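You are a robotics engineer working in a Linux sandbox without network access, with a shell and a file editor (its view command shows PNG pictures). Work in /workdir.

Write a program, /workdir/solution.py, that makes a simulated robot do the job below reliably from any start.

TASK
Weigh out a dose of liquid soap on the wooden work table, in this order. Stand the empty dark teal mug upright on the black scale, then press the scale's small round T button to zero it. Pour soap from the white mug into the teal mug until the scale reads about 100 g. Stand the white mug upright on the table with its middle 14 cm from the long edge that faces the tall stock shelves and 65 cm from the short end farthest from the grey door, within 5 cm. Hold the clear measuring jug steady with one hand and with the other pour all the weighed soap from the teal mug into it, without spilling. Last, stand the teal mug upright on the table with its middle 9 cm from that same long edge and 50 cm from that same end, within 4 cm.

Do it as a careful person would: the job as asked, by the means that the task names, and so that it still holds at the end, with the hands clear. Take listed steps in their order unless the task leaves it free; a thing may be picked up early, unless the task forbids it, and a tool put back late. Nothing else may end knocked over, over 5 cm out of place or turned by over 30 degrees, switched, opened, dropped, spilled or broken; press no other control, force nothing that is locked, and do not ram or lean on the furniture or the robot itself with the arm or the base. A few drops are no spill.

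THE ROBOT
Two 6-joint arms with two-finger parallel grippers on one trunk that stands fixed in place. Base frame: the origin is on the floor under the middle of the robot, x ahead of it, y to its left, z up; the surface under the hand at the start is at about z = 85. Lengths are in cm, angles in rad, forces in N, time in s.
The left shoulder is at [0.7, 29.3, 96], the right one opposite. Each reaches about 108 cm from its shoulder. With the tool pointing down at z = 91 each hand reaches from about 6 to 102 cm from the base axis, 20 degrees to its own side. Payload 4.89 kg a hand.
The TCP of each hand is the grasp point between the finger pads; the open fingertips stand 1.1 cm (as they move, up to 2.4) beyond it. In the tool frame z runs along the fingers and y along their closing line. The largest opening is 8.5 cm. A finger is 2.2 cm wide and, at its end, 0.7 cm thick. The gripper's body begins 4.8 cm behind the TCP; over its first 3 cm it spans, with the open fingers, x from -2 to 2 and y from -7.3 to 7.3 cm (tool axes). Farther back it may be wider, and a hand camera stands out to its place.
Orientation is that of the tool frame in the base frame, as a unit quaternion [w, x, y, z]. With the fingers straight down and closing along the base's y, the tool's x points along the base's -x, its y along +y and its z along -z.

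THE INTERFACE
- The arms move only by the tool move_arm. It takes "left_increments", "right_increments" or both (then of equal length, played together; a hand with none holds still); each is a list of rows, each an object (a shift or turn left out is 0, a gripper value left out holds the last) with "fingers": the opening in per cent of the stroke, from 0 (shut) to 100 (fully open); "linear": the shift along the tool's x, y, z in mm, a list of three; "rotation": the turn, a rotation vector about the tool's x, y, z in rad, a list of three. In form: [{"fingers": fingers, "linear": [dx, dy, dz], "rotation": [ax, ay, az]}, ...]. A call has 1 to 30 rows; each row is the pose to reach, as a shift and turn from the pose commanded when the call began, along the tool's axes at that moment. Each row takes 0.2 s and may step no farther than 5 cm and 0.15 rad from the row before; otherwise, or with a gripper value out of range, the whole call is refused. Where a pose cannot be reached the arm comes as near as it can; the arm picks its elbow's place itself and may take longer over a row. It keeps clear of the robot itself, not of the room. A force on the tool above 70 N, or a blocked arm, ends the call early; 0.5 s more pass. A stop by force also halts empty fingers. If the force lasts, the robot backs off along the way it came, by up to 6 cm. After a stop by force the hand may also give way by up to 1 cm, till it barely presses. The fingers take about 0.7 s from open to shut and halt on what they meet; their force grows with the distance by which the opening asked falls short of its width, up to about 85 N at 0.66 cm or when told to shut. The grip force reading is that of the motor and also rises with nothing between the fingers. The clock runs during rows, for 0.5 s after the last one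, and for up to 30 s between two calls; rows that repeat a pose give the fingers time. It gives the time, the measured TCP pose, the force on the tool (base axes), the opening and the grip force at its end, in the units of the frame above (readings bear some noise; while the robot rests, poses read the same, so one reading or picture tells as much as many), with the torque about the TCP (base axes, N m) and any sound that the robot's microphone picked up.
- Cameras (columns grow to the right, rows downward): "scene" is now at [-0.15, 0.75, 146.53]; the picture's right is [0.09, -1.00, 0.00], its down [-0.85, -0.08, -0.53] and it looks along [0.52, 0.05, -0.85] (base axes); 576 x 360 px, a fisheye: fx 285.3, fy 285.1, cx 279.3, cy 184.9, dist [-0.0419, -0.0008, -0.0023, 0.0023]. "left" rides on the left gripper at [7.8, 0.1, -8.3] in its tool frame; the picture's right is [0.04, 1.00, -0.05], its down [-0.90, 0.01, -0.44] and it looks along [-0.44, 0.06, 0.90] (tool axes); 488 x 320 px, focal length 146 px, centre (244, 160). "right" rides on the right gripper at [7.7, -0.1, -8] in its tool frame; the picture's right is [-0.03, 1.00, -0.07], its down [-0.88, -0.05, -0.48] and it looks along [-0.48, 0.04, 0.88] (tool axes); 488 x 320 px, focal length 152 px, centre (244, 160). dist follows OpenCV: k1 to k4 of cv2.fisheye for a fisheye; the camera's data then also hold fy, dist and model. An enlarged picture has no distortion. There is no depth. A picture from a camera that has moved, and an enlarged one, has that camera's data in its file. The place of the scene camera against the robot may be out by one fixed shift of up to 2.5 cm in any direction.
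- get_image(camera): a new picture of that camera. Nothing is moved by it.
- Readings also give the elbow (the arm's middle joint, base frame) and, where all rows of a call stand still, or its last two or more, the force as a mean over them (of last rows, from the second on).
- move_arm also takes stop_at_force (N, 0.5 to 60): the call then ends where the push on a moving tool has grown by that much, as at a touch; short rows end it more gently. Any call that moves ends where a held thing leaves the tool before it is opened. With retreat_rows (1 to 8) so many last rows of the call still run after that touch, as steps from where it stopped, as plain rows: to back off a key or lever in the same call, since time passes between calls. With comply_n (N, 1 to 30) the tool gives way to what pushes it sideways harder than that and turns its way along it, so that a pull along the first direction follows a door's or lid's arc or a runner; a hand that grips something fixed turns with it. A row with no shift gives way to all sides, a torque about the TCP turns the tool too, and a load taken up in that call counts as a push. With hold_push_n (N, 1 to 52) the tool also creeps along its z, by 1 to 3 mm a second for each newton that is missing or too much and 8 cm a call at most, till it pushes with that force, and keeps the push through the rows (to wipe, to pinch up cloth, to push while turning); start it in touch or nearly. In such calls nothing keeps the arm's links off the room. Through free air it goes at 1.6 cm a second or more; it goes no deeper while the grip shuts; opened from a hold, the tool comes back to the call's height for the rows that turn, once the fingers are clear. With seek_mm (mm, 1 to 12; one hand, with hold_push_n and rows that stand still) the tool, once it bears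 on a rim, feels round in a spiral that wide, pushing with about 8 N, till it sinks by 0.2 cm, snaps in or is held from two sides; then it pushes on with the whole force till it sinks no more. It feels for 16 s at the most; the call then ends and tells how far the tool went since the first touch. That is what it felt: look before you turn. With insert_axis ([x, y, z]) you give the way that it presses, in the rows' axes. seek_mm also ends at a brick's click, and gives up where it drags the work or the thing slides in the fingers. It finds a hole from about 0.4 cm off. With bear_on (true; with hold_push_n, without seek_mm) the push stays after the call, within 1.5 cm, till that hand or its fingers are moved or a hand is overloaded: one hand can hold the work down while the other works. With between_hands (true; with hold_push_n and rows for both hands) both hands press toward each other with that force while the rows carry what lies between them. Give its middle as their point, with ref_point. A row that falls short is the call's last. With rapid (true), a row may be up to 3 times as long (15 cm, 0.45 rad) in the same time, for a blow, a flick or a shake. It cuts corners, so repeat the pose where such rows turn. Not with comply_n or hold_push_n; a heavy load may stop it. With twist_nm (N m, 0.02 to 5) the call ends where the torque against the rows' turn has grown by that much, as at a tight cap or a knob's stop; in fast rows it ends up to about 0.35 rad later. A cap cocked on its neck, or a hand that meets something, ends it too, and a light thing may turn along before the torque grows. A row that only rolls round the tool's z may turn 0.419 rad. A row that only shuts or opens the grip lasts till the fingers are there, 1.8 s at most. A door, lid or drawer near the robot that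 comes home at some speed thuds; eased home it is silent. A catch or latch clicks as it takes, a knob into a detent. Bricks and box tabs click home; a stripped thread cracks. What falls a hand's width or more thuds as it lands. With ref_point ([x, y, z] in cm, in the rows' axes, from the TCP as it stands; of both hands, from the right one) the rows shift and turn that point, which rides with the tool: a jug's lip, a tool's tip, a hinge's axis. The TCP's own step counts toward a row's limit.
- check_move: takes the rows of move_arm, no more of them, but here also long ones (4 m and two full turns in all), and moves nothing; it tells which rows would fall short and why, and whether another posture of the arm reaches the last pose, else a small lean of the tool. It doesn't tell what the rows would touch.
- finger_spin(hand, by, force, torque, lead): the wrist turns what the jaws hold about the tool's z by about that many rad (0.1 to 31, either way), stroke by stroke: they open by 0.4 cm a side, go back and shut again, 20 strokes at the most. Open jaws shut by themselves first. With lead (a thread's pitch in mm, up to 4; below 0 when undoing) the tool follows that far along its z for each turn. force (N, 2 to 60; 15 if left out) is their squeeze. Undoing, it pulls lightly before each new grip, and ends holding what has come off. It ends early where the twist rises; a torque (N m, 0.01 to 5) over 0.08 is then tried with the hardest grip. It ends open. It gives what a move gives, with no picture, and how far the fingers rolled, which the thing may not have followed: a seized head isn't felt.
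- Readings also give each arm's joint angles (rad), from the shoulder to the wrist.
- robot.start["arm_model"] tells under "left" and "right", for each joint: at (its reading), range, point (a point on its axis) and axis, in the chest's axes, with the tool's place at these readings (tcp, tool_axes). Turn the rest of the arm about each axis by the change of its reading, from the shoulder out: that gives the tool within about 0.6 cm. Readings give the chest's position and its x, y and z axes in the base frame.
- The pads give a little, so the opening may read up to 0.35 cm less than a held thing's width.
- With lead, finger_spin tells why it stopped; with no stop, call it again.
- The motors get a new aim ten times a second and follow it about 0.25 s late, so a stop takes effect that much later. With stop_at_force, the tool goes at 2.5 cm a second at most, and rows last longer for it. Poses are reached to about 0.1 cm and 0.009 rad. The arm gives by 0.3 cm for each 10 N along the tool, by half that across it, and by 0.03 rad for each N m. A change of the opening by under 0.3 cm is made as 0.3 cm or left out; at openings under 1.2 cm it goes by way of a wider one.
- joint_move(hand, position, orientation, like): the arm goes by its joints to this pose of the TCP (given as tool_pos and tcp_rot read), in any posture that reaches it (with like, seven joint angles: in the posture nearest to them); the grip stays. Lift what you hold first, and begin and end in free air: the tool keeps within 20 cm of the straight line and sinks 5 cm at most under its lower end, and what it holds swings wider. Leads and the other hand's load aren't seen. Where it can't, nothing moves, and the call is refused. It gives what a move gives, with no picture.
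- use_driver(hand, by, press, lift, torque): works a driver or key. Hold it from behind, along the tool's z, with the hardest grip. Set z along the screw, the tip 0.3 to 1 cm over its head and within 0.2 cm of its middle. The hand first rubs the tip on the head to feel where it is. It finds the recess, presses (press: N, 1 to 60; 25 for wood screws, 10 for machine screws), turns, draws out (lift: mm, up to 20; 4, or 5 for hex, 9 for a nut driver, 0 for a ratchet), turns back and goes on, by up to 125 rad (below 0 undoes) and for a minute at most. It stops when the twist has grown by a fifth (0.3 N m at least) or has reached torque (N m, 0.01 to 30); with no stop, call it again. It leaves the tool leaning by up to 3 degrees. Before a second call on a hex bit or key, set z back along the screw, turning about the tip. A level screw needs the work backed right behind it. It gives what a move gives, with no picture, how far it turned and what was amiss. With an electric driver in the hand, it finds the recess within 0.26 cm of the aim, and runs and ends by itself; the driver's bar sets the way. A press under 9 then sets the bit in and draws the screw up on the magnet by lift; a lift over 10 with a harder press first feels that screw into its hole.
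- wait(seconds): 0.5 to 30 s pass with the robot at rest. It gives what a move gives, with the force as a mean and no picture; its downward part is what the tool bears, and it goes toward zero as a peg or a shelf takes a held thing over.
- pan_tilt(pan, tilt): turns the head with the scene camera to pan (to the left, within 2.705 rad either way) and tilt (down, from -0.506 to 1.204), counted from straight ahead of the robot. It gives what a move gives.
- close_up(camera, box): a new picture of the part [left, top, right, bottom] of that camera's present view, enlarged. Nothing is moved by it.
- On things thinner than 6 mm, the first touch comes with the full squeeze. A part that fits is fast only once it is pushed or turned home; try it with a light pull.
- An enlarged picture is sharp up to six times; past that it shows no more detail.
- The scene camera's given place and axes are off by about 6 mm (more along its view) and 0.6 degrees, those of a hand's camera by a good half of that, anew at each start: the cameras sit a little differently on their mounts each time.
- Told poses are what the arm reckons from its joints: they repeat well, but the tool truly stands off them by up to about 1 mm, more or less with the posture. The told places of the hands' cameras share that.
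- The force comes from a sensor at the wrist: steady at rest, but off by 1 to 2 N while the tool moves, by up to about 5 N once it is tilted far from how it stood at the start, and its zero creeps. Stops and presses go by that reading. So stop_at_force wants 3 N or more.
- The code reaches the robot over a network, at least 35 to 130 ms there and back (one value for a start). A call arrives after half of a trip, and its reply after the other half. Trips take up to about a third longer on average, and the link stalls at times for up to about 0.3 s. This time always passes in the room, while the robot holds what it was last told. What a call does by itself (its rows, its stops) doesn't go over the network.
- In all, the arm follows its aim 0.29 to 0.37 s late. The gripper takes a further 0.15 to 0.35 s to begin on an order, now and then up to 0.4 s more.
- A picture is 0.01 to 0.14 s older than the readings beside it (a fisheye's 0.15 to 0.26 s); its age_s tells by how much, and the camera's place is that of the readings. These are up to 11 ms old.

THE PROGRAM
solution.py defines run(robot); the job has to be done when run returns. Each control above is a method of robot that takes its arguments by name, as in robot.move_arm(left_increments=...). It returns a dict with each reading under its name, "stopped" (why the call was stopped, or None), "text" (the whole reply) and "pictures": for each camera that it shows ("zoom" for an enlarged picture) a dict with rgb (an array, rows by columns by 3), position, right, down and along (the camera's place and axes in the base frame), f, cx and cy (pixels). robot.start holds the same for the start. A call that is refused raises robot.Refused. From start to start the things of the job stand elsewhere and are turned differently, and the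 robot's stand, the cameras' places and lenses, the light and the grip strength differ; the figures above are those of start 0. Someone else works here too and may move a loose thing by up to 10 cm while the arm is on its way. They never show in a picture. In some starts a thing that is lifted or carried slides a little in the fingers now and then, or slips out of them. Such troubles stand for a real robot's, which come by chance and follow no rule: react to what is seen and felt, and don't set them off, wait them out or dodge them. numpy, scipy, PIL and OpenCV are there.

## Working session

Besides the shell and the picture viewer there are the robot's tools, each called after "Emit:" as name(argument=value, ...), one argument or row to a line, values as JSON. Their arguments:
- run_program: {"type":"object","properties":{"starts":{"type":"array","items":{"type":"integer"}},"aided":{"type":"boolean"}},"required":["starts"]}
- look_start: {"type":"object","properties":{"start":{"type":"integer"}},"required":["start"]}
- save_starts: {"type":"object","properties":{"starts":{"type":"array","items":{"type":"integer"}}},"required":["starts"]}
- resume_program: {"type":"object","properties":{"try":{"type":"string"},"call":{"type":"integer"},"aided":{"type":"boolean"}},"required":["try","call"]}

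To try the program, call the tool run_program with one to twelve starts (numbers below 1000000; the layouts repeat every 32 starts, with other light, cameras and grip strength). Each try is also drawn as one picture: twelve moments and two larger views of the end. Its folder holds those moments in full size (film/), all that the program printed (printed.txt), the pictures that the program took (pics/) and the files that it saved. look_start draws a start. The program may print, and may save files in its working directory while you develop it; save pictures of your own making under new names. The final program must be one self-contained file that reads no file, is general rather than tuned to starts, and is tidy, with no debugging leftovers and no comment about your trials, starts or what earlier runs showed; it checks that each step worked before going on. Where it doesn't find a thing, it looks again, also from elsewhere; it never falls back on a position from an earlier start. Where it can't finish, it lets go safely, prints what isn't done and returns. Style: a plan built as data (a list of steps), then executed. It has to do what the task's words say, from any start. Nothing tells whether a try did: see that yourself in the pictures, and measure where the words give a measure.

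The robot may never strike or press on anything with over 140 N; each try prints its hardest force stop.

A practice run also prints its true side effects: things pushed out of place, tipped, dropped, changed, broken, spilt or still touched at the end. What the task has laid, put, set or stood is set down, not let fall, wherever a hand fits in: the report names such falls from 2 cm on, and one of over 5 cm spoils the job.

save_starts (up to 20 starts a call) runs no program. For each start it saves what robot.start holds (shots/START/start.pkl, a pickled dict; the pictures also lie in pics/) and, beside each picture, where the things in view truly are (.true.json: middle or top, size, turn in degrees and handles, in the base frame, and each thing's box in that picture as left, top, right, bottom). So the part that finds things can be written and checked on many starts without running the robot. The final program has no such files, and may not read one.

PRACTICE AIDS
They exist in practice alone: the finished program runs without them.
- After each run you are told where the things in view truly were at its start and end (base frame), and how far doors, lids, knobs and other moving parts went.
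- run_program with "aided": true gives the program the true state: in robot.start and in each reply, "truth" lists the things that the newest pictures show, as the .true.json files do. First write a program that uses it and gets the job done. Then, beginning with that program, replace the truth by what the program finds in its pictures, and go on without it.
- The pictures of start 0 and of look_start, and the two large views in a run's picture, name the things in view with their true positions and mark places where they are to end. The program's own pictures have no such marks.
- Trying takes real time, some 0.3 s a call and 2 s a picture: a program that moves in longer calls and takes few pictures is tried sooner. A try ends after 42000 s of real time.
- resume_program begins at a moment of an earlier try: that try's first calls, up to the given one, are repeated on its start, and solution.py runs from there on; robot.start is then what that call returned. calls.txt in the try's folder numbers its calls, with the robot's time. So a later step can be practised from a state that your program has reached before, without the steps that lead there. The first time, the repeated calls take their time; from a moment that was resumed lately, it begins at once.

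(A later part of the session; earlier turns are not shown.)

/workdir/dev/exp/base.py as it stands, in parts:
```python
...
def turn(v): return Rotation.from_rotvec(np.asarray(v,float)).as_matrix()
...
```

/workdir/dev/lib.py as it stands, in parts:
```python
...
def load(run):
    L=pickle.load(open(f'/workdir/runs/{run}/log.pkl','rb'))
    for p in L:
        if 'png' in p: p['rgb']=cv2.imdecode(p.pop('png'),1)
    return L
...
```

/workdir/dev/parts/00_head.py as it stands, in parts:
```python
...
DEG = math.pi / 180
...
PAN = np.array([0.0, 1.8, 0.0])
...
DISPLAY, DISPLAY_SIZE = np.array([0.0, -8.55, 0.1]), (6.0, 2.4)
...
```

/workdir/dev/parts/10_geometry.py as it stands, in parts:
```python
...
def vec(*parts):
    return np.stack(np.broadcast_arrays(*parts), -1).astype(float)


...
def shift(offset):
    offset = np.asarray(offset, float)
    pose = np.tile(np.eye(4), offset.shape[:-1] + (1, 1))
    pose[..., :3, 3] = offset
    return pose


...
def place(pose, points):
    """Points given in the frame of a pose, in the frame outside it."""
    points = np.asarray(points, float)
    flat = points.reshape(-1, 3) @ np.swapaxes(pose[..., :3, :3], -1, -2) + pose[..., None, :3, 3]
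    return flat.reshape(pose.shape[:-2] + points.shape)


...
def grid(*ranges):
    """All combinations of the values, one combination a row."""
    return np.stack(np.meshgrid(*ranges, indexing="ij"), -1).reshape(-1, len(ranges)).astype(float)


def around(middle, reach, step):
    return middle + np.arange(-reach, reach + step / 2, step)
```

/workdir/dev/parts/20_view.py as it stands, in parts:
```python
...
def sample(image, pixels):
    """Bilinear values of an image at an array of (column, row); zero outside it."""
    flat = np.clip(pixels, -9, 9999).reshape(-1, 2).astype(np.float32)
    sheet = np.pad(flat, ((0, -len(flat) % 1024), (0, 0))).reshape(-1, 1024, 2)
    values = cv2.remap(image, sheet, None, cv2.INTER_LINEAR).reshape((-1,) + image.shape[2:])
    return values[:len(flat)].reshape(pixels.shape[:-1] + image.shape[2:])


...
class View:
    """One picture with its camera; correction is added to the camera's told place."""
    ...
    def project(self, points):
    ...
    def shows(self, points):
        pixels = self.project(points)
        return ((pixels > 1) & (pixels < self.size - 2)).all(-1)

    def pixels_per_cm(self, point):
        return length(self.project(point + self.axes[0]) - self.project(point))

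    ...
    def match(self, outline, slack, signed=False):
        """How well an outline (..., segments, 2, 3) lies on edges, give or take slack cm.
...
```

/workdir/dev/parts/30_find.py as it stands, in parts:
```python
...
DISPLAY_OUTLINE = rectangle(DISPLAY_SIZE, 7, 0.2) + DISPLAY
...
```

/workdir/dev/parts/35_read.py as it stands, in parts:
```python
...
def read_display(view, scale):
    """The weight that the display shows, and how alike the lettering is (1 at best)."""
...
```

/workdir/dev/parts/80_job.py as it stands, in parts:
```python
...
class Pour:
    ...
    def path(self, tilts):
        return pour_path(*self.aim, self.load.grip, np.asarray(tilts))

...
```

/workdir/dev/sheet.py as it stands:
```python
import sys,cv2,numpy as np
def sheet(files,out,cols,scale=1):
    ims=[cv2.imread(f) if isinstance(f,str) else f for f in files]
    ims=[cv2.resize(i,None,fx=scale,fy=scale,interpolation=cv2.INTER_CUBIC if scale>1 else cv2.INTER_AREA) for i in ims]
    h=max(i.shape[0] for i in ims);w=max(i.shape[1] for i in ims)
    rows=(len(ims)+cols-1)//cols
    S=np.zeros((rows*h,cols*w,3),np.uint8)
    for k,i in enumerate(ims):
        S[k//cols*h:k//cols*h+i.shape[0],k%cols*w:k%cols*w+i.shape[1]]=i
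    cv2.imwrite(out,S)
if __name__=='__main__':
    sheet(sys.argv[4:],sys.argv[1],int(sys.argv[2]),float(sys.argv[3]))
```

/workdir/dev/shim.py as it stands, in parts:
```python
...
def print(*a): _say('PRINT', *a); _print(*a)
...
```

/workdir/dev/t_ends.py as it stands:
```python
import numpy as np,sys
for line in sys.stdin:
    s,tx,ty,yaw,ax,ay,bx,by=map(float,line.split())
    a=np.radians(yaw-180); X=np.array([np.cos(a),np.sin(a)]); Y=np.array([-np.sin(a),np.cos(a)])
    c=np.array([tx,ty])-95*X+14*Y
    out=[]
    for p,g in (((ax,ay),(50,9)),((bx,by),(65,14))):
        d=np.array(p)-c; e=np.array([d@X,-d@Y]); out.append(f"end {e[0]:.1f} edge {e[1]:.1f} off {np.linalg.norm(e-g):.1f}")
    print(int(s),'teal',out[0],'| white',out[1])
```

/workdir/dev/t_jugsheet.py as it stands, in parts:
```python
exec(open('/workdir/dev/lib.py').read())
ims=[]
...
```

View /workdir/runs/023_start25/film.png

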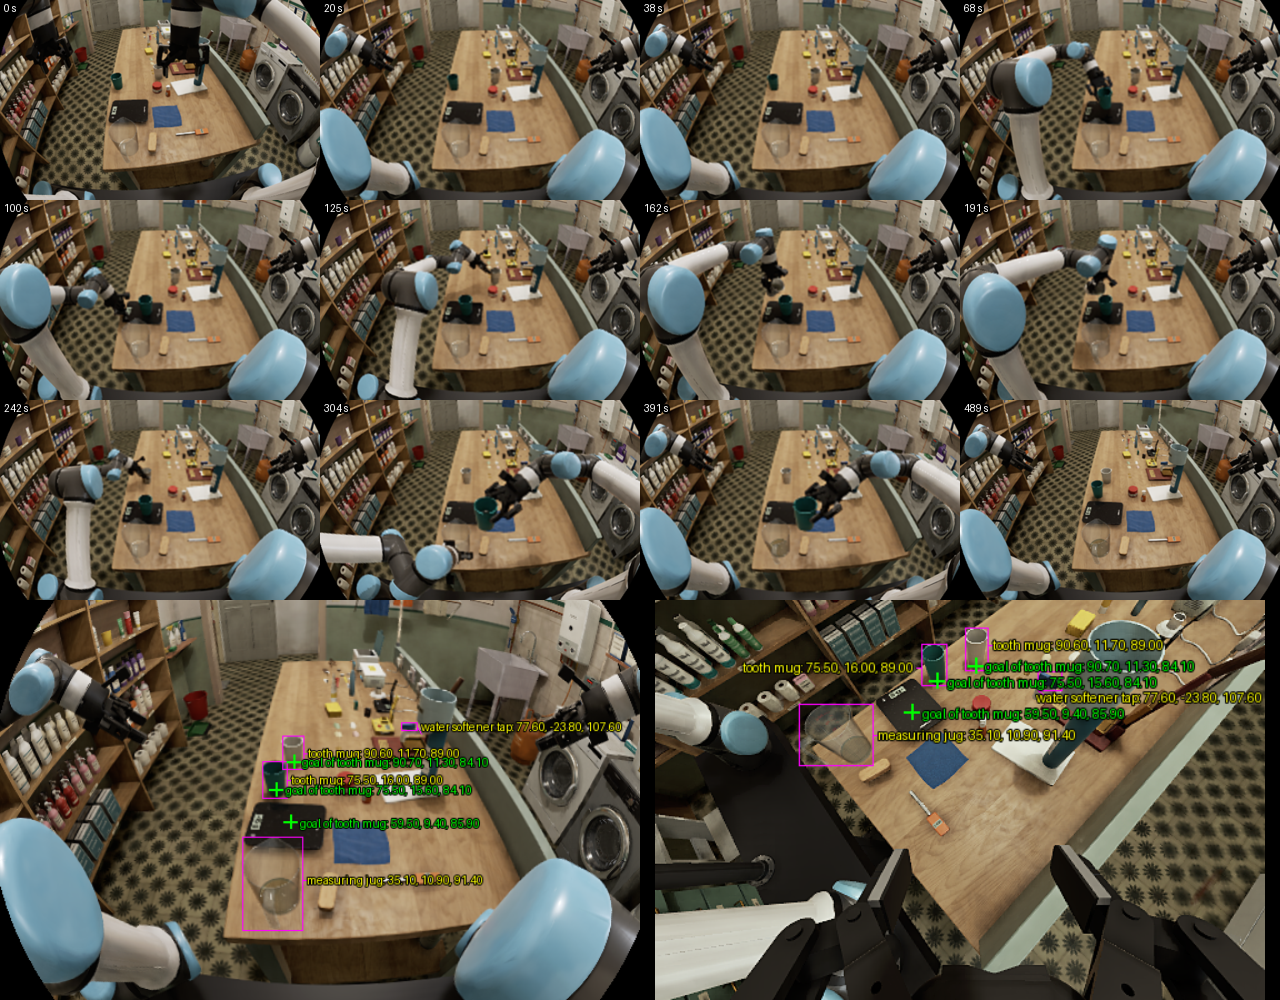

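Emit:
run_program(
  starts=[28,29,30,31,520,1003,2003,3000,4003,5007,6007,7001],
)

```text
start 28: the program ran to its end; ended at 405 s after 230 calls; force stops 0; side effects: none; picture: runs/024_start28/film.png
truly, at the start (base frame, cm): tooth mug middle [84.8, 28.4, 89.5], turned 112.0 degrees; table scale pan top [65.0, 14.7, 86.4], turned -172.0 degrees; tooth mug middle [93.6, 4.9, 89.5], turned 80.0 degrees; work table top [127.8, 23.0, 84.6], turned -173.0 degrees; measuring jug middle [42.8, 19.7, 91.9], turned -121.0 degrees; nail brush middle [45.3, 3.4, 86.3], turned -152.0 degrees; bath thermometer middle [47.7, -17.9, 85.2], turned 175.0 degrees
truly, at the end (base frame, cm): tooth mug middle [82.3, 22.7, 89.5], turned 127.0 degrees; table scale pan top [65.0, 14.7, 86.4], turned -172.0 degrees; tooth mug middle [97.8, 19.4, 89.5], turned 19.0 degrees; work table top [127.8, 23.0, 84.6], turned -173.0 degrees; measuring jug middle [42.8, 19.7, 91.9], turned -120.0 degrees
truly, parts that move: water softener tap turns from 0 (shut) to 90 (open) degrees: 0 at the start, 0 to 0 on the way, 0 at the end; table scale tare button slides from 0 (shut) to 2 (open) mm: -0 at the start, -0 to 1.1 on the way, -0 at the end; cloths drawer slides from 0 (shut) to 272 (open) mm: 0 at the start, 0 to 0 on the way, 0 at the end; plasters drawer slides from 0 (shut) to 272 (open) mm: 0 at the start, 0 to 0 on the way, 0 at the end; guest shampoo flip top turns from 0 (shut) to 150 (open) degrees: -0 at the start, -0 to -0 on the way, -0 at the end
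The job is done.

start 29: the program ran to its end; ended at 421 s after 237 calls; force stops 0; side effects: none; picture: runs/024_start29/film.png
truly, at the start (base frame, cm): tooth mug middle [78.0, 15.6, 90.8], turned 107.0 degrees; table scale pan top [63.6, 7.0, 87.7], turned 177.0 degrees; tooth mug middle [92.3, -8.1, 90.8], turned -128.0 degrees; work table top [125.0, 9.1, 85.9], turned -179.0 degrees; measuring jug middle [43.3, 14.2, 93.1], turned -110.0 degrees; nail brush middle [44.0, -2.1, 87.6], turned -173.0 degrees; bath thermometer middle [36.8, -15.1, 86.5], turned -153.0 degrees
truly, at the end (base frame, cm): tooth mug middle [80.4, 13.5, 90.8], turned 117.0 degrees; table scale pan top [63.6, 7.0, 87.7], turned 177.0 degrees; tooth mug middle [95.3, 8.7, 90.8], turned -113.0 degrees; work table top [125.0, 9.1, 85.9], turned -179.0 degrees; measuring jug middle [43.3, 14.2, 93.1], turned -110.0 degrees; water softener tap middle [80.9, -31.8, 109.4], turned to 0.0 degrees (shut 0.0, open 90.0)
truly, parts that move: water softener tap turns from 0 (shut) to 90 (open) degrees: 0 at the start, 0 to 0 on the way, 0 at the end; soap press lever turns from 100 (shut) to 0 (open) degrees: 100 at the start, 100 to 100 on the way, 100 at the end; guest shampoo flip top turns from 0 (shut) to 150 (open) degrees: -0 at the start, -0 to -0 on the way, -0 at the end; table scale tare button slides from 0 (shut) to 2 (open) mm: -0 at the start, -0 to 1.1 on the way, -0 at the end; plasters drawer slides from 0 (shut) to 272 (open) mm: 0 at the start, 0 to 0 on the way, 0 at the end; cloths drawer slides from 0 (shut) to 272 (open) mm: 0 at the start, 0 to 0 on the way, 0 at the end
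The job is done.

start 30: the program ran to its end; ended at 538 s after 277 calls; force stops 0; side effects: none; picture: runs/024_start30/film.png
truly, at the start (base frame, cm): tooth mug middle [90.1, -2.1, 90.3], turned 42.0 degrees; table scale pan top [64.7, -4.8, 87.1], turned 175.0 degrees; tooth mug middle [92.4, -20.3, 90.3], turned -86.0 degrees; work table top [127.7, -9.2, 85.3], turned 175.0 degrees; measuring jug middle [44.8, 1.9, 92.6], turned -72.0 degrees; nail brush middle [46.6, -15.0, 87.1], turned -139.0 degrees
truly, at the end (base frame, cm): tooth mug middle [83.2, 0.2, 90.3], turned 3.0 degrees; table scale pan top [64.7, -4.8, 87.1], turned 175.0 degrees; tooth mug middle [97.6, -6.3, 90.3], turned -85.0 degrees; work table top [127.7, -9.2, 85.3], turned 175.0 degrees; measuring jug middle [44.6, 1.9, 92.6], turned -74.0 degrees; water softener tap middle [79.5, -46.1, 108.8], turned to 0.0 degrees (shut 0.0, open 90.0); bath thermometer middle [35.2, -30.2, 85.9], turned 168.0 degrees
truly, parts that move: water softener tap turns from 0 (shut) to 90 (open) degrees: 0 at the start, 0 to 0 on the way, 0 at the end; table scale tare button slides from 0 (shut) to 2 (open) mm: -0 at the start, -0 to 1.7 on the way, -0 at the end; guest shampoo flip top turns from 0 (shut) to 150 (open) degrees: -0 at the start, -0 to -0 on the way, -0 at the end; cloths drawer slides from 0 (shut) to 272 (open) mm: 0 at the start, 0 to 0 on the way, 0 at the end; plasters drawer slides from 0 (shut) to 272 (open) mm: 0 at the start, 0 to 0 on the way, 0 at the end
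Trouble while trying to hold the jug and pour the soap into it: the measuring jug seems to have been moved.
The job is done.

start 31: the program ran to its end; ended at 425 s after 236 calls; force stops 0; side effects: none; picture: runs/024_start31/film.png
truly, at the start (base frame, cm): tooth mug middle [97.0, -1.0, 89.7], turned -46.0 degrees; table scale pan top [61.8, -0.4, 86.6], turned 179.0 degrees; tooth mug middle [97.7, -12.6, 89.7], turned 107.0 degrees; work table top [122.2, -4.7, 84.8], turned 175.0 degrees; measuring jug middle [39.8, -1.5, 92.0], turned 168.0 degrees; nail brush middle [35.6, -15.1, 86.6], turned 162.0 degrees
truly, at the end (base frame, cm): tooth mug middle [77.8, 4.1, 89.7], turned 102.0 degrees; table scale pan top [61.8, -0.4, 86.6], turned 179.0 degrees; tooth mug middle [92.2, -2.0, 89.7], turned 91.0 degrees; work table top [122.2, -4.7, 84.8], turned 175.0 degrees; measuring jug middle [39.7, -1.6, 92.0], turned 170.0 degrees; water softener tap middle [71.6, -42.8, 108.3], turned to 0.0 degrees (shut 0.0, open 90.0); bath thermometer middle [35.7, -29.1, 85.4], turned -176.0 degrees
truly, parts that move: water softener tap turns from 0 (shut) to 90 (open) degrees: 0 at the start, 0 to 0 on the way, 0 at the end; table scale tare button slides from 0 (shut) to 2 (open) mm: -0 at the start, -0 to 2 on the way, -0 at the end; guest shampoo flip top turns from 0 (shut) to 150 (open) degrees: -0 at the start, -0 to -0 on the way, -0 at the end; soap press lever turns from 100 (shut) to 0 (open) degrees: 100 at the start, 100 to 100 on the way, 100 at the end; cloths drawer slides from 0 (shut) to 272 (open) mm: 0 at the start, 0 to 0 on the way, 0 at the end; plasters drawer slides from 0 (shut) to 272 (open) mm: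 0 at the start, 0 to 0 on the way, 0 at the end; battery tester test button slides from 0 (shut) to 3 (open) mm: -0 at the start, -0 to -0 on the way, -0 at the end
The job is done.

start 520: the program ran to its end; ended at 454 s after 247 calls; force stops 0; side effects: none; picture: runs/024_start520/film.png
truly, at the start (base frame, cm): tooth mug middle [85.5, -5.3, 90.5], turned 68.0 degrees; table scale pan top [67.9, -1.9, 87.4], turned 169.0 degrees; tooth mug middle [97.5, -29.5, 90.5], turned 82.0 degrees; work table top [129.1, -7.1, 85.6], turned 175.0 degrees; measuring jug middle [45.1, 7.5, 92.8], turned 76.0 degrees; nail brush middle [43.7, -10.2, 87.4], turned -176.0 degrees; bath thermometer middle [43.4, -27.1, 86.2], turned 179.0 degrees
truly, at the end (base frame, cm): tooth mug middle [84.9, 2.3, 90.5], turned -72.0 degrees; table scale pan top [67.9, -1.9, 87.4], turned 169.0 degrees; tooth mug middle [99.3, -4.1, 90.5], turned 137.0 degrees; work table top [129.1, -7.1, 85.6], turned 175.0 degrees; measuring jug middle [45.1, 7.6, 92.8], turned 77.0 degrees; water softener tap middle [80.5, -42.5, 109.1], turned to 0.0 degrees (shut 0.0, open 90.0); bath thermometer middle [43.4, -27.1, 86.2], turned 179.0 degrees
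truly, parts that move: water softener tap turns from 0 (shut) to 90 (open) degrees: 0 at the start, 0 to 0 on the way, 0 at the end; guest shampoo flip top turns from 0 (shut) to 150 (open) degrees: -0 at the start, -0 to -0 on the way, -0 at the end; table scale tare button slides from 0 (shut) to 2 (open) mm: -0 at the start, -0 to -0 on the way, -0 at the end; plasters drawer slides from 0 (shut) to 272 (open) mm: 0 at the start, 0 to 0 on the way, 0 at the end; cloths drawer slides from 0 (shut) to 272 (open) mm: 0 at the start, 0 to 0 on the way, 0 at the end
The job is done.

start 1003: the program ran to its end; ended at 412 s after 226 calls; force stops 0; side effects: none; picture: runs/024_start1003/film.png
truly, at the start (base frame, cm): tooth mug middle [77.9, 9.7, 89.2], turned -56.0 degrees; table scale pan top [58.5, 7.1, 86.1], turned -179.0 degrees; tooth mug middle [92.9, -14.5, 89.2], turned -95.0 degrees; work table top [121.6, 8.1, 84.3], turned -180.0 degrees; measuring jug middle [36.2, 12.0, 91.6], turned 131.0 degrees; nail brush middle [37.0, -11.5, 86.1], turned 174.0 degrees; bath thermometer middle [38.1, -25.2, 84.9], turned -168.0 degrees; blue cleaning cloth middle [54.5, -12.3, 84.4], its own corners [[62.3, -4.9, 84.4], [47.6, -4.7, 84.4], [46.9, -19.4, 84.4], [61.6, -19.7, 84.4]], 100% lying open
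truly, at the end (base frame, cm): tooth mug middle [76.3, 12.6, 89.2], turned 153.0 degrees; table scale pan top [58.5, 7.1, 86.1], turned -179.0 degrees; tooth mug middle [91.2, 7.9, 89.2], turned -106.0 degrees; work table top [121.6, 8.1, 84.3], turned -180.0 degrees; measuring jug middle [36.0, 12.0, 91.6], turned 134.0 degrees; water softener tap middle [74.0, -30.9, 107.8], turned to 0.0 degrees (shut 0.0, open 90.0); bath thermometer middle [38.1, -25.2, 84.9], turned -168.0 degrees
truly, parts that move: water softener tap turns from 0 (shut) to 90 (open) degrees: 0 at the start, 0 to 0 on the way, 0 at the end; table scale tare button slides from 0 (shut) to 2 (open) mm: -0 at the start, -0 to 1.8 on the way, -0 at the end; soap press lever turns from 100 (shut) to 0 (open) degrees: 100 at the start, 100 to 100 on the way, 100 at the end; guest shampoo flip top turns from 0 (shut) to 150 (open) degrees: -0 at the start, -0 to -0 on the way, -0 at the end; cloths drawer slides from 0 (shut) to 272 (open) mm: 0 at the start, 0 to 0 on the way, 0 at the end; plasters drawer slides from 0 (shut) to 272 (open) mm: 0 at the start, 0 to 0 on the way, 0 at the end
The job is done.

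start 2003: the program ran to its end; ended at 418 s after 239 calls; force stops 0; side effects: none; picture: runs/024_start2003/film.png
truly, at the start (base frame, cm): tooth mug middle [86.6, 21.5, 89.1], turned -111.0 degrees; table scale pan top [65.7, 14.0, 85.9], turned -169.0 degrees; tooth mug middle [97.5, 1.5, 89.1], turned 10.0 degrees; work table top [126.6, 20.9, 84.1], turned -174.0 degrees; measuring jug middle [46.2, 12.4, 91.4], turned -87.0 degrees; nail brush middle [47.9, -1.0, 85.7], turned -149.0 degrees; bath thermometer middle [43.9, -21.5, 84.7], turned -176.0 degrees
truly, at the end (base frame, cm): tooth mug middle [81.4, 20.8, 89.1], turned -81.0 degrees; table scale pan top [65.7, 14.0, 85.9], turned -169.0 degrees; tooth mug middle [96.9, 17.6, 89.1], turned 11.0 degrees; work table top [126.6, 20.9, 84.1], turned -174.0 degrees; measuring jug middle [46.3, 12.5, 91.4], turned -85.0 degrees
truly, parts that move: water softener tap turns from 0 (shut) to 90 (open) degrees: 0 at the start, 0 to 0 on the way, 0 at the end; table scale tare button slides from 0 (shut) to 2 (open) mm: -0 at the start, -0 to 0.1 on the way, -0 at the end; cloths drawer slides from 0 (shut) to 272 (open) mm: 0 at the start, 0 to 0 on the way, 0 at the end; guest shampoo flip top turns from 0 (shut) to 150 (open) degrees: -0 at the start, -0 to -0 on the way, -0 at the end; plasters drawer slides from 0 (shut) to 272 (open) mm: 0 at the start, 0 to 0 on the way, 0 at the end
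The job is done.

start 3000: the program ran to its end; ended at 450 s after 248 calls; force stops 0; side effects: none; picture: runs/024_start3000/film.png
truly, at the start (base frame, cm): tooth mug middle [83.1, -16.2, 89.1], turned 74.0 degrees; table scale pan top [65.6, -6.9, 86.0], turned 174.0 degrees; tooth mug middle [95.9, -33.0, 89.1], turned 153.0 degrees; work table top [126.8, -12.1, 84.2], turned 173.0 degrees; measuring jug middle [44.2, -4.9, 91.4], turned 13.0 degrees; water softener tap middle [77.5, -44.2, 107.7], turned to 0.0 degrees (shut 0.0, open 90.0); bath thermometer middle [39.9, -37.2, 84.8], turned -148.0 degrees; nail brush middle [44.6, -17.1, 85.8], turned 165.0 degrees; blue cleaning cloth middle [57.7, -24.0, 84.2], its own corners [[66.4, -17.6, 84.2], [51.8, -15.5, 84.2], [49.3, -30.0, 84.2], [63.9, -32.2, 84.2]], 100% lying open
truly, at the end (base frame, cm): tooth mug middle [82.0, -2.3, 89.1], turned 23.0 degrees; table scale pan top [65.6, -6.9, 86.0], turned 174.0 degrees; tooth mug middle [96.3, -8.6, 89.1], turned -171.0 degrees; work table top [126.8, -12.1, 84.2], turned 173.0 degrees; measuring jug middle [44.1, -4.8, 91.4], turned 13.0 degrees; water softener tap middle [77.5, -44.2, 107.7], turned to 0.0 degrees (shut 0.0, open 90.0); bath thermometer middle [39.9, -37.2, 84.8], turned -148.0 degrees
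truly, parts that move: water softener tap turns from 0 (shut) to 90 (open) degrees: 0 at the start, 0 to 0 on the way, 0 at the end; guest shampoo flip top turns from 0 (shut) to 150 (open) degrees: -0 at the start, -0 to -0 on the way, -0 at the end; table scale tare button slides from 0 (shut) to 2 (open) mm: -0 at the start, -0 to 0.9 on the way, -0 at the end; plasters drawer slides from 0 (shut) to 272 (open) mm: 0 at the start, 0 to 0 on the way, 0 at the end; cloths drawer slides from 0 (shut) to 272 (open) mm: 0 at the start, 0 to 0 on the way, 0 at the end
The job is done.

start 4003: the program ran to its end; ended at 399 s after 232 calls; force stops 0; side effects: none; picture: runs/024_start4003/film.png
truly, at the start (base frame, cm): tooth mug middle [79.3, -6.5, 89.2], turned -156.0 degrees; table scale pan top [61.7, 0.5, 86.1], turned 176.0 degrees; tooth mug middle [91.8, -15.3, 89.2], turned -9.0 degrees; work table top [123.0, 0.8, 84.3], turned 179.0 degrees; measuring jug middle [41.3, 0.6, 91.5], turned -4.0 degrees; nail brush middle [34.2, -14.7, 85.9], turned -176.0 degrees; blue cleaning cloth middle [55.4, -18.0, 84.4], its own corners [[63.4, -10.8, 84.4], [48.7, -10.1, 84.4], [47.6, -24.8, 84.4], [62.4, -25.4, 84.4]], 100% lying open; guest shampoo flip top middle [70.8, -22.4, 91.7], turned to -0.0 degrees (shut 0.0, open 150.0); bath thermometer middle [34.4, -28.9, 84.9], turned -157.0 degrees; water softener tap middle [76.1, -42.4, 107.8], turned to 0.0 degrees (shut 0.0, open 90.0)
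truly, at the end (base frame, cm): tooth mug middle [78.1, 6.3, 89.2], turned 175.0 degrees; table scale pan top [61.7, 0.5, 86.1], turned 176.0 degrees; tooth mug middle [93.0, 1.0, 89.2], turned -5.0 degrees; work table top [123.0, 0.8, 84.3], turned 179.0 degrees; measuring jug middle [41.3, 0.4, 91.5], turned -6.0 degrees; water softener tap middle [76.1, -42.4, 107.8], turned to 0.0 degrees (shut 0.0, open 90.0); bath thermometer middle [34.4, -28.9, 84.9], turned -157.0 degrees
truly, parts that move: guest shampoo flip top turns from 0 (shut) to 150 (open) degrees: -0 at the start, -0 to -0 on the way, -0 at the end; water softener tap turns from 0 (shut) to 90 (open) degrees: 0 at the start, 0 to 0 on the way, 0 at the end; table scale tare button slides from 0 (shut) to 2 (open) mm: -0 at the start, -0 to 1.9 on the way, -0 at the end; cloths drawer slides from 0 (shut) to 272 (open) mm: 0 at the start, 0 to 0 on the way, 0 at the end; plasters drawer slides from 0 (shut) to 272 (open) mm: 0 at the start, 0 to 0 on the way, 0 at the end
The job is done.

start 5007: the program ran to its end; ended at 425 s after 253 calls; force stops 0; side effects: none; picture: runs/024_start5007/film.png
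truly, at the start (base frame, cm): tooth mug middle [86.7, 16.0, 89.9], turned -98.0 degrees; table scale pan top [65.8, 8.5, 86.8], turned 173.0 degrees; tooth mug middle [95.9, -6.1, 89.9], turned -42.0 degrees; work table top [128.1, 7.0, 85.0], turned 179.0 degrees; measuring jug middle [44.1, 12.9, 92.3], turned 15.0 degrees; bath thermometer middle [38.6, -14.4, 85.6], turned -161.0 degrees; nail brush middle [45.9, -2.3, 86.9], turned -169.0 degrees
truly, at the end (base frame, cm): tooth mug middle [83.0, 13.1, 89.9], turned -111.0 degrees; table scale pan top [65.8, 8.5, 86.8], turned 173.0 degrees; tooth mug middle [97.9, 7.9, 89.9], turned -46.0 degrees; work table top [128.1, 7.0, 85.0], turned 179.0 degrees; measuring jug middle [44.2, 12.8, 92.3], turned 14.0 degrees; water softener tap middle [80.2, -30.3, 108.5], turned to 0.0 degrees (shut 0.0, open 90.0)
truly, parts that move: water softener tap turns from 0 (shut) to 90 (open) degrees: 0 at the start, 0 to 0 on the way, 0 at the end; guest shampoo flip top turns from 0 (shut) to 150 (open) degrees: -0 at the start, -0 to -0 on the way, -0 at the end; table scale tare button slides from 0 (shut) to 2 (open) mm: -0 at the start, -0 to 0.8 on the way, -0 at the end; cloths drawer slides from 0 (shut) to 272 (open) mm: 0 at the start, 0 to 0 on the way, 0 at the end; plasters drawer slides from 0 (shut) to 272 (open) mm: 0 at the start, 0 to 0 on the way, 0 at the end
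The job is done.

start 6007: the program ran to its end; ended at 416 s after 241 calls; force stops 0; side effects: none; picture: runs/024_start6007/film.png
truly, at the start (base frame, cm): tooth mug middle [87.5, 15.4, 90.5], turned 49.0 degrees; table scale pan top [66.5, 4.1, 87.4], turned 180.0 degrees; tooth mug middle [101.3, -16.7, 90.5], turned 19.0 degrees; work table top [127.4, 8.5, 85.6], turned -177.0 degrees; measuring jug middle [48.3, 3.3, 92.9], turned 96.0 degrees; nail brush middle [46.2, -13.4, 87.2], turned -174.0 degrees; bath thermometer middle [41.9, -27.4, 86.2], turned 174.0 degrees
truly, at the end (base frame, cm): tooth mug middle [82.4, 11.3, 90.5], turned -37.0 degrees; table scale pan top [66.5, 4.1, 87.4], turned 180.0 degrees; tooth mug middle [97.7, 7.2, 90.5], turned 101.0 degrees; work table top [127.4, 8.5, 85.6], turned -177.0 degrees; measuring jug middle [48.4, 3.3, 92.9], turned 95.0 degrees; bath thermometer middle [41.9, -27.4, 86.2], turned 174.0 degrees
truly, parts that move: water softener tap turns from 0 (shut) to 90 (open) degrees: 0 at the start, 0 to 0 on the way, 0 at the end; guest shampoo flip top turns from 0 (shut) to 150 (open) degrees: -0 at the start, -0 to -0 on the way, -0 at the end; table scale tare button slides from 0 (shut) to 2 (open) mm: -0 at the start, -0 to 0.8 on the way, -0 at the end; cloths drawer slides from 0 (shut) to 272 (open) mm: 0 at the start, 0 to 0 on the way, 0 at the end; plasters drawer slides from 0 (shut) to 272 (open) mm: 0 at the start, 0 to 0 on the way, 0 at the end
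The job is done.

start 7001: the program ran to its end; ended at 455 s after 245 calls; force stops 0; side effects: none; picture: runs/024_start7001/film.png
truly, at the start (base frame, cm): tooth mug middle [83.2, 19.9, 89.0], turned 143.0 degrees; table scale pan top [59.5, 9.4, 85.9], turned 177.0 degrees; table scale tare button middle [54.6, 20.1, 86.0], slid to -0.0 (shut 0.0, open 0.2); tooth mug middle [90.7, -8.6, 89.0], turned 86.0 degrees; work table top [120.6, 13.1, 84.1], turned -178.0 degrees; measuring jug middle [35.2, 10.9, 91.4], turned -178.0 degrees; nail brush middle [37.3, -0.8, 85.9], turned 172.0 degrees; blue cleaning cloth middle [54.3, -9.6, 84.2], its own corners [[61.8, -2.0, 84.2], [47.1, -2.2, 84.2], [46.9, -16.9, 84.2], [61.7, -16.7, 84.2]], 100% lying open; water softener tap middle [77.6, -23.8, 107.6], turned to 0.0 degrees (shut 0.0, open 90.0); guest shampoo flip top middle [70.9, -12.6, 91.6], turned to -0.0 degrees (shut 0.0, open 150.0); bath thermometer middle [41.3, -21.2, 84.7], turned -180.0 degrees; guest shampoo bottle middle [70.9, -12.7, 87.6], turned -173.0 degrees; table scale middle [59.6, 11.2, 85.0], turned 177.0 degrees; face cream lid middle [76.4, -6.3, 88.7], turned -178.0 degrees; face cream jar middle [76.4, -6.3, 86.6], turned -178.0 degrees
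truly, at the end (base frame, cm): tooth mug middle [76.1, 16.5, 89.0], turned 61.0 degrees; table scale pan top [59.5, 9.4, 85.9], turned 177.0 degrees; tooth mug middle [91.3, 12.4, 89.0], turned 94.0 degrees; work table top [120.6, 13.1, 84.1], turned -178.0 degrees; measuring jug middle [35.1, 11.1, 91.4], turned 180.0 degrees; water softener tap middle [77.6, -23.8, 107.6], turned to 0.0 degrees (shut 0.0, open 90.0)
truly, parts that move: table scale tare button slides from 0 (shut) to 2 (open) mm: -0 at the start, -0 to 1.9 on the way, -0 at the end; water softener tap turns from 0 (shut) to 90 (open) degrees: 0 at the start, 0 to 0 on the way, 0 at the end; guest shampoo flip top turns from 0 (shut) to 150 (open) degrees: -0 at the start, -0 to -0 on the way, -0 at the end; soap press lever turns from 100 (shut) to 0 (open) degrees: 100 at the start, 100 to 100 on the way, 100 at the end; cloths drawer slides from 0 (shut) to 272 (open) mm: 0 at the start, 0 to 0 on the way, 0 at the end; plasters drawer slides from 0 (shut) to 272 (open) mm: 0 at the start, 0 to 0 on the way, 0 at the end
The job is done.
```

```bash
cd /workdir; python dev/t_ends.py <<'EOF'
28 127.8 23.0 -173 82.3 22.7 97.8 19.4
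29 125.0 9.1 -179 80.4 13.5 95.3 8.7
30 127.7 -9.2 175 83.2 0.2 97.6 -6.3
31 122.2 -4.7 175 77.8 4.1 92.2 -2.0
520 129.1 -7.1 175 84.9 2.3 99.3 -4.1
1003 121.6 8.1 -180 76.3 12.6 91.2 7.9
2003 126.6 20.9 -174 81.4 20.8 96.9 17.6
3000 126.8 -12.1 173 82.0 -2.3 96.3 -8.6
4003 123.0 0.8 179 78.1 6.3 93.0 1.0
5007 128.1 7.0 179 83.0 13.1 97.9 7.9
6007 127.4 8.5 -177 82.4 11.3 97.7 7.2
7001 120.6 13.1 -178 76.1 16.5 91.3 12.4
EOF
ls runs/024_start520 runs/024_start520/film; ls runs/024_start520/pics | grep png | tr '\n' ' '; echo; f=$(ls runs/024_start520/pics/*zoom*.json | head -1); cat $f; grep -n "def pic" -A6 dev/t_surv.py; sed -n 54,70p runs/024_start520/calls.txt
```

```text
28 teal end 49.8 edge 8.8 off 0.3 | white end 64.8 edge 13.9 off 0.2
29 teal end 50.5 edge 8.8 off 0.5 | white end 65.3 edge 13.9 off 0.3
30 teal end 49.9 edge 8.5 off 0.5 | white end 64.8 edge 13.7 off 0.4
31 teal end 50.0 edge 9.1 off 0.1 | white end 64.9 edge 13.9 off 0.1
520 teal end 50.1 edge 8.5 off 0.5 | white end 65.1 edge 13.6 off 0.4
1003 teal end 49.7 edge 9.5 off 0.6 | white end 64.6 edge 14.2 off 0.4
2003 teal end 50.0 edge 9.4 off 0.4 | white end 65.1 edge 14.2 off 0.2
3000 teal end 49.3 edge 9.7 off 1.0 | white end 64.3 edge 14.2 off 0.7
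4003 teal end 50.0 edge 9.3 off 0.3 | white end 65.0 edge 14.3 off 0.3
5007 teal end 49.8 edge 8.7 off 0.4 | white end 64.8 edge 13.6 off 0.4
6007 teal end 50.2 edge 8.8 off 0.3 | white end 65.3 edge 13.7 off 0.4
7001 teal end 50.6 edge 9.0 off 0.6 | white end 65.7 edge 13.7 off 0.8
runs/024_start520:
calls.txt
film
film.png
pics
printed.txt
solution.py

runs/024_start520/film:
00_0s.png
01_19s.png
02_36s.png
03_66s.png
04_95s.png
05_125s.png
06_148s.png
07_186s.png
08_232s.png
09_296s.png
10_354s.png
11_454s.png
000_left.png 000_right.png 000_scene.png 003_scene.png 009_left.png 012_left.png 014_right.png 017_right.png 018_left.png 020_zoom.png 021_right.png 022_zoom.png 023_zoom.png 024_zoom.png 025_zoom.png 026_zoom.png 027_zoom.png 028_left.png 029_right.png 030_zoom.png 031_zoom.png 033_zoom.png 034_zoom.png 037_left.png 039_left.png 042_left.png 044_left.png 049_left.png 052_left.png 053_zoom.png 054_left.png 060_left.png 063_zoom.png 064_left.png 065_right.png 066_zoom.png 067_zoom.png 068_zoom.png 069_zoom.png 072_left.png 073_zoom.png 074_left.png 083_zoom.png 084_zoom.png 085_left.png 086_right.png 087_zoom.png 088_zoom.png 089_zoom.png 090_zoom.png 092_zoom.png 096_right.png 099_right.png 101_right.png 106_right.png 110_right.png 111_left.png 112_right.png 113_zoom.png 117_zoom.png 118_right.png 122_zoom.png 123_right.png 126_zoom.png 127_right.png 130_zoom.png 131_right.png 135_zoom.png 136_right.png 139_zoom.png 140_right.png 144_zoom.png 145_right.png 148_zoom.png 149_right.png 152_zoom.png 153_right.png 157_zoom.png 158_right.png 161_zoom.png 162_right.png 166_zoom.png 167_right.png 170_zoom.png 171_right.png 175_zoom.png 176_right.png 179_zoom.png 180_right.png 183_zoom.png 184_right.png 188_zoom.png 189_right.png 192_zoom.png 198_zoom.png 203_right.png 209_right.png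 212_zoom.png 213_left.png 214_right.png 215_zoom.png 216_zoom.png 217_zoom.png 219_zoom.png 221_right.png 223_right.png 225_right.png 230_right.png 235_left.png 236_zoom.png 238_left.png 239_zoom.png 242_right.png 247_right.png 250_right.png 254_right.png 258_right.png 263_right.png 271_right.png 277_right.png 280_zoom.png 281_left.png 282_right.png 283_zoom.png 284_zoom.png 285_zoom.png 286_zoom.png 
{"position": [50.61, 37.13, 135.72], "right": [-0.835, -0.5489, 0.0381], "down": [-0.5374, 0.7987, -0.2706], "along": [0.1181, -0.2464, -0.9619], "f": 417.8, "cx": 221.6, "cy": 352.9, "age_s": 0.026}4:def pic(f):
5-    p=json.load(open(f[:-3]+'json')); p['rgb']=cv2.imread(f)[...,::-1]; return p
6-def go(V,truth):
7-    b=Bench(None); b.table,qt=find_table(V); b.poses['scale'],qs=b.find('scale',V,False); out=[qt,qs]
8-    for n in MUGS:
9-        pose,q=b.find(n,V,False); e=min(apart(origin(pose),np.array(t)) for t in truth)
10-        spots=b.spots(n,MUG_HEIGHT,False); spots=spots[apart(spots,origin(pose))>6]
54 82.5 s close_up
55 83.0 s close_up
56 84.5 s close_up
57 84.8 s close_up
58 89.0 s move_arm
59 89.1 s get_image
60 89.2 s close_up
61 90.0 s get_image
62 92.7 s move_arm
63 95.0 s move_arm
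64 97.4 s move_arm
65 100.0 s move_arm
66 103.9 s move_arm
67 106.1 s move_arm
68 106.1 s close_up
69 106.2 s close_up
70 106.3 s get_image
```

```bash
cd /workdir; cat > dev/t_disp.py <<'EOF'
exec(open('/workdir/dev/lib.py').read())
import json
def pic(f):
    p=json.load(open(f[:-3]+'json')); p['rgb']=cv2.imread(f)[...,::-1]; return p
def crop(v,scale):
    def score(p,slack): return v.match(place(scale@shift(vec(p[...,0],p[...,1],0)),DISPLAY_OUTLINE),slack,True)
    t=grid(around(0,5,.25),around(0,5,.25)); o=t[score(t,.2).argmax()]; s=scale@shift(vec(*o,0))
    x,y=np.meshgrid(np.linspace(-3.6,3.6,150),np.linspace(1.6,-1.6,66))
    return sample(v.image,v.project(place(s,DISPLAY+vec(x,y,0))))[...,::-1].astype(np.uint8),read_display(v,s)
rows=[]
for line in sys.stdin:
    s,x,y,z,yaw=line.split(); scale=shift([float(x),float(y),float(z)])@turn('z',float(yaw)*DEG)@shift(-PAN)
    seq=[]
    for f in sorted(glob.glob(f'runs/{sys.argv[1]}_start{s}/pics/*zoom.png')):
        p=json.load(open(f[:-3]+'json'))
        if p['position'][2]<140: continue
        v=View(pic(f))
        if not v.shows(place(scale,DISPLAY)) or v.pixels_per_cm(place(scale,DISPLAY))<6: continue
        im,(g,q)=crop(v,scale)
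        if q>.85: seq.append((g,im))
    G=[g for g,_ in seq]; print(s,[g for i,g in enumerate(G) if i==0 or G[i-1]!=g])
    a=next(i for i,g in enumerate(G) if g>0); b=G.index(0,a); e=next(i for i,g in enumerate(G) if g<0)
    lab=np.zeros((66,70,3),np.uint8); cv2.putText(lab,s,(3,40),0,.7,(0,255,255),1)
    rows.append(np.hstack([lab]+[seq[i][1] for i in (a,b,e-1,-1)]))
h=len(rows)//2
cv2.imwrite('pics/displays_'+sys.argv[1]+'.png',np.hstack([np.vstack(rows[:h]),np.vstack(rows[h:])]))
EOF
python dev/t_disp.py 024 <<'EOF'
28 65.0 14.7 86.4 -172
29 63.6 7.0 87.7 177
30 64.7 -4.8 87.1 175
31 61.8 -0.4 86.6 179
520 67.9 -1.9 87.4 169
1003 58.5 7.1 86.1 -179
2003 65.7 14.0 85.9 -169
3000 65.6 -6.9 86.0 174
4003 61.7 0.5 86.1 176
5007 65.8 8.5 86.8 173
6007 66.5 4.1 87.4 180
7001 59.5 9.4 85.9 177
EOF
```

```text
28 [0, 45, 0, 4, 31, 32, 67, 70, 98, -45]
29 [0, 45, 0, 8, 42, 44, 79, 82, 92, 94, 97, 98, -45]
30 [0, 45, 0, 5, 33, 35, 67, 69, 102, -45, 102, -45]
31 [0, 45, 0, 13, 44, 46, 82, 86, 92, 94, 97, 98, -45]
520 [0, 45, 0, 7, 37, 38, 72, 75, 91, 95, 96, 99, -45]
1003 [0, 45, 0, 3, 30, 31, 65, 69, 99, -45]
2003 [0, 45, 0, 10, 40, 42, 77, 81, 91, 95, 96, 97, 99, -45]
3000 [0, 45, 0, 10, 34, 70, 74, 88, 92, 94, 96, 97, 98, -45]
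4003 [0, 45, 0, 13, 44, 47, 81, 83, 92, 95, 96, 98, -45]
5007 [0, 45, 0, 16, 17, 48, 49, 84, 88, 94, 96, 98, -45, 2, -45]
6007 [0, 45, 0, 12, 42, 45, 78, 81, 92, 95, 96, 97, 99, 100, -45]
7001 [0, 45, 0, 3, 35, 69, 72, 98, 99, -45]
```

View /workdir/pics/displays_024.png

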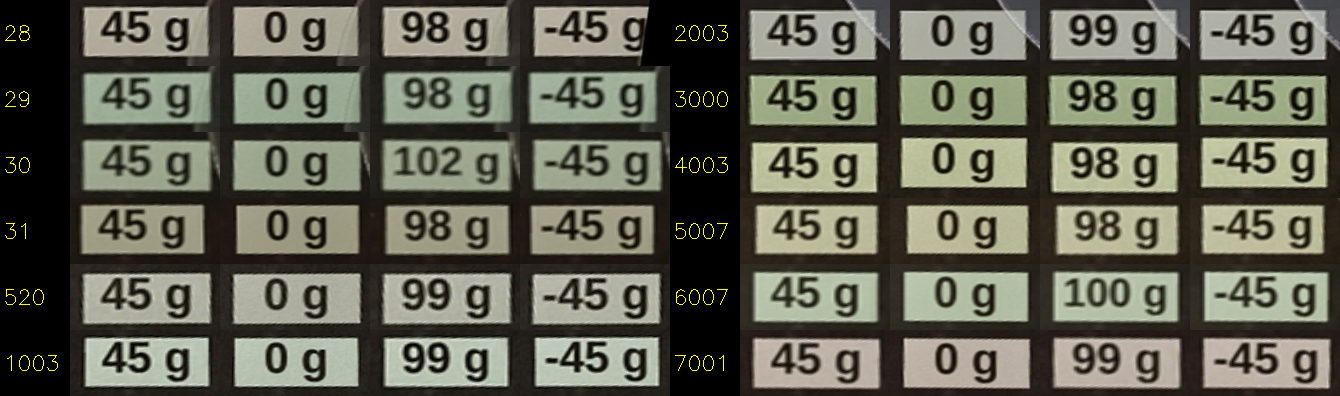

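```bash
cd /workdir; cat > dev/t_last.py <<'EOF'
import glob,cv2,numpy as np,json,re,sys
sys.path.insert(0,'dev')
from sheet import sheet
ims=[]
for s in (28,29,30,31,520,1003,2003,3000,4003,5007,6007,7001):
    F=sorted(glob.glob(f'runs/024_start{s}/pics/*.png')); J=[json.load(open(f[:-3]+'json')) for f in F]
    calls=[l.split() for l in open(f'runs/024_start{s}/calls.txt')]
    t=[float(c[1]) for c in calls]; k=max(i for i in range(1,len(t)) if calls[i][3]=='wait' and t[i]-t[i-1]>25)
    n=3+sum(c[3] in('get_image','close_up') for c in calls[:k])
    jug=[f for f in F if 'zoom' in f][-3]
    for f in (F[n],F[n+1],jug):
        im=cv2.imread(f); k2=160/im.shape[0]; im=cv2.resize(im,None,fx=k2,fy=k2,interpolation=cv2.INTER_AREA)[:,:244]
        im=np.ascontiguousarray(im); cv2.putText(im,str(s),(3,14),0,.5,(0,255,255),1); ims.append(im)
sheet(ims,'pics/pours_024.png',6,1)
EOF
python dev/t_last.py
```

```text
(no output)
```

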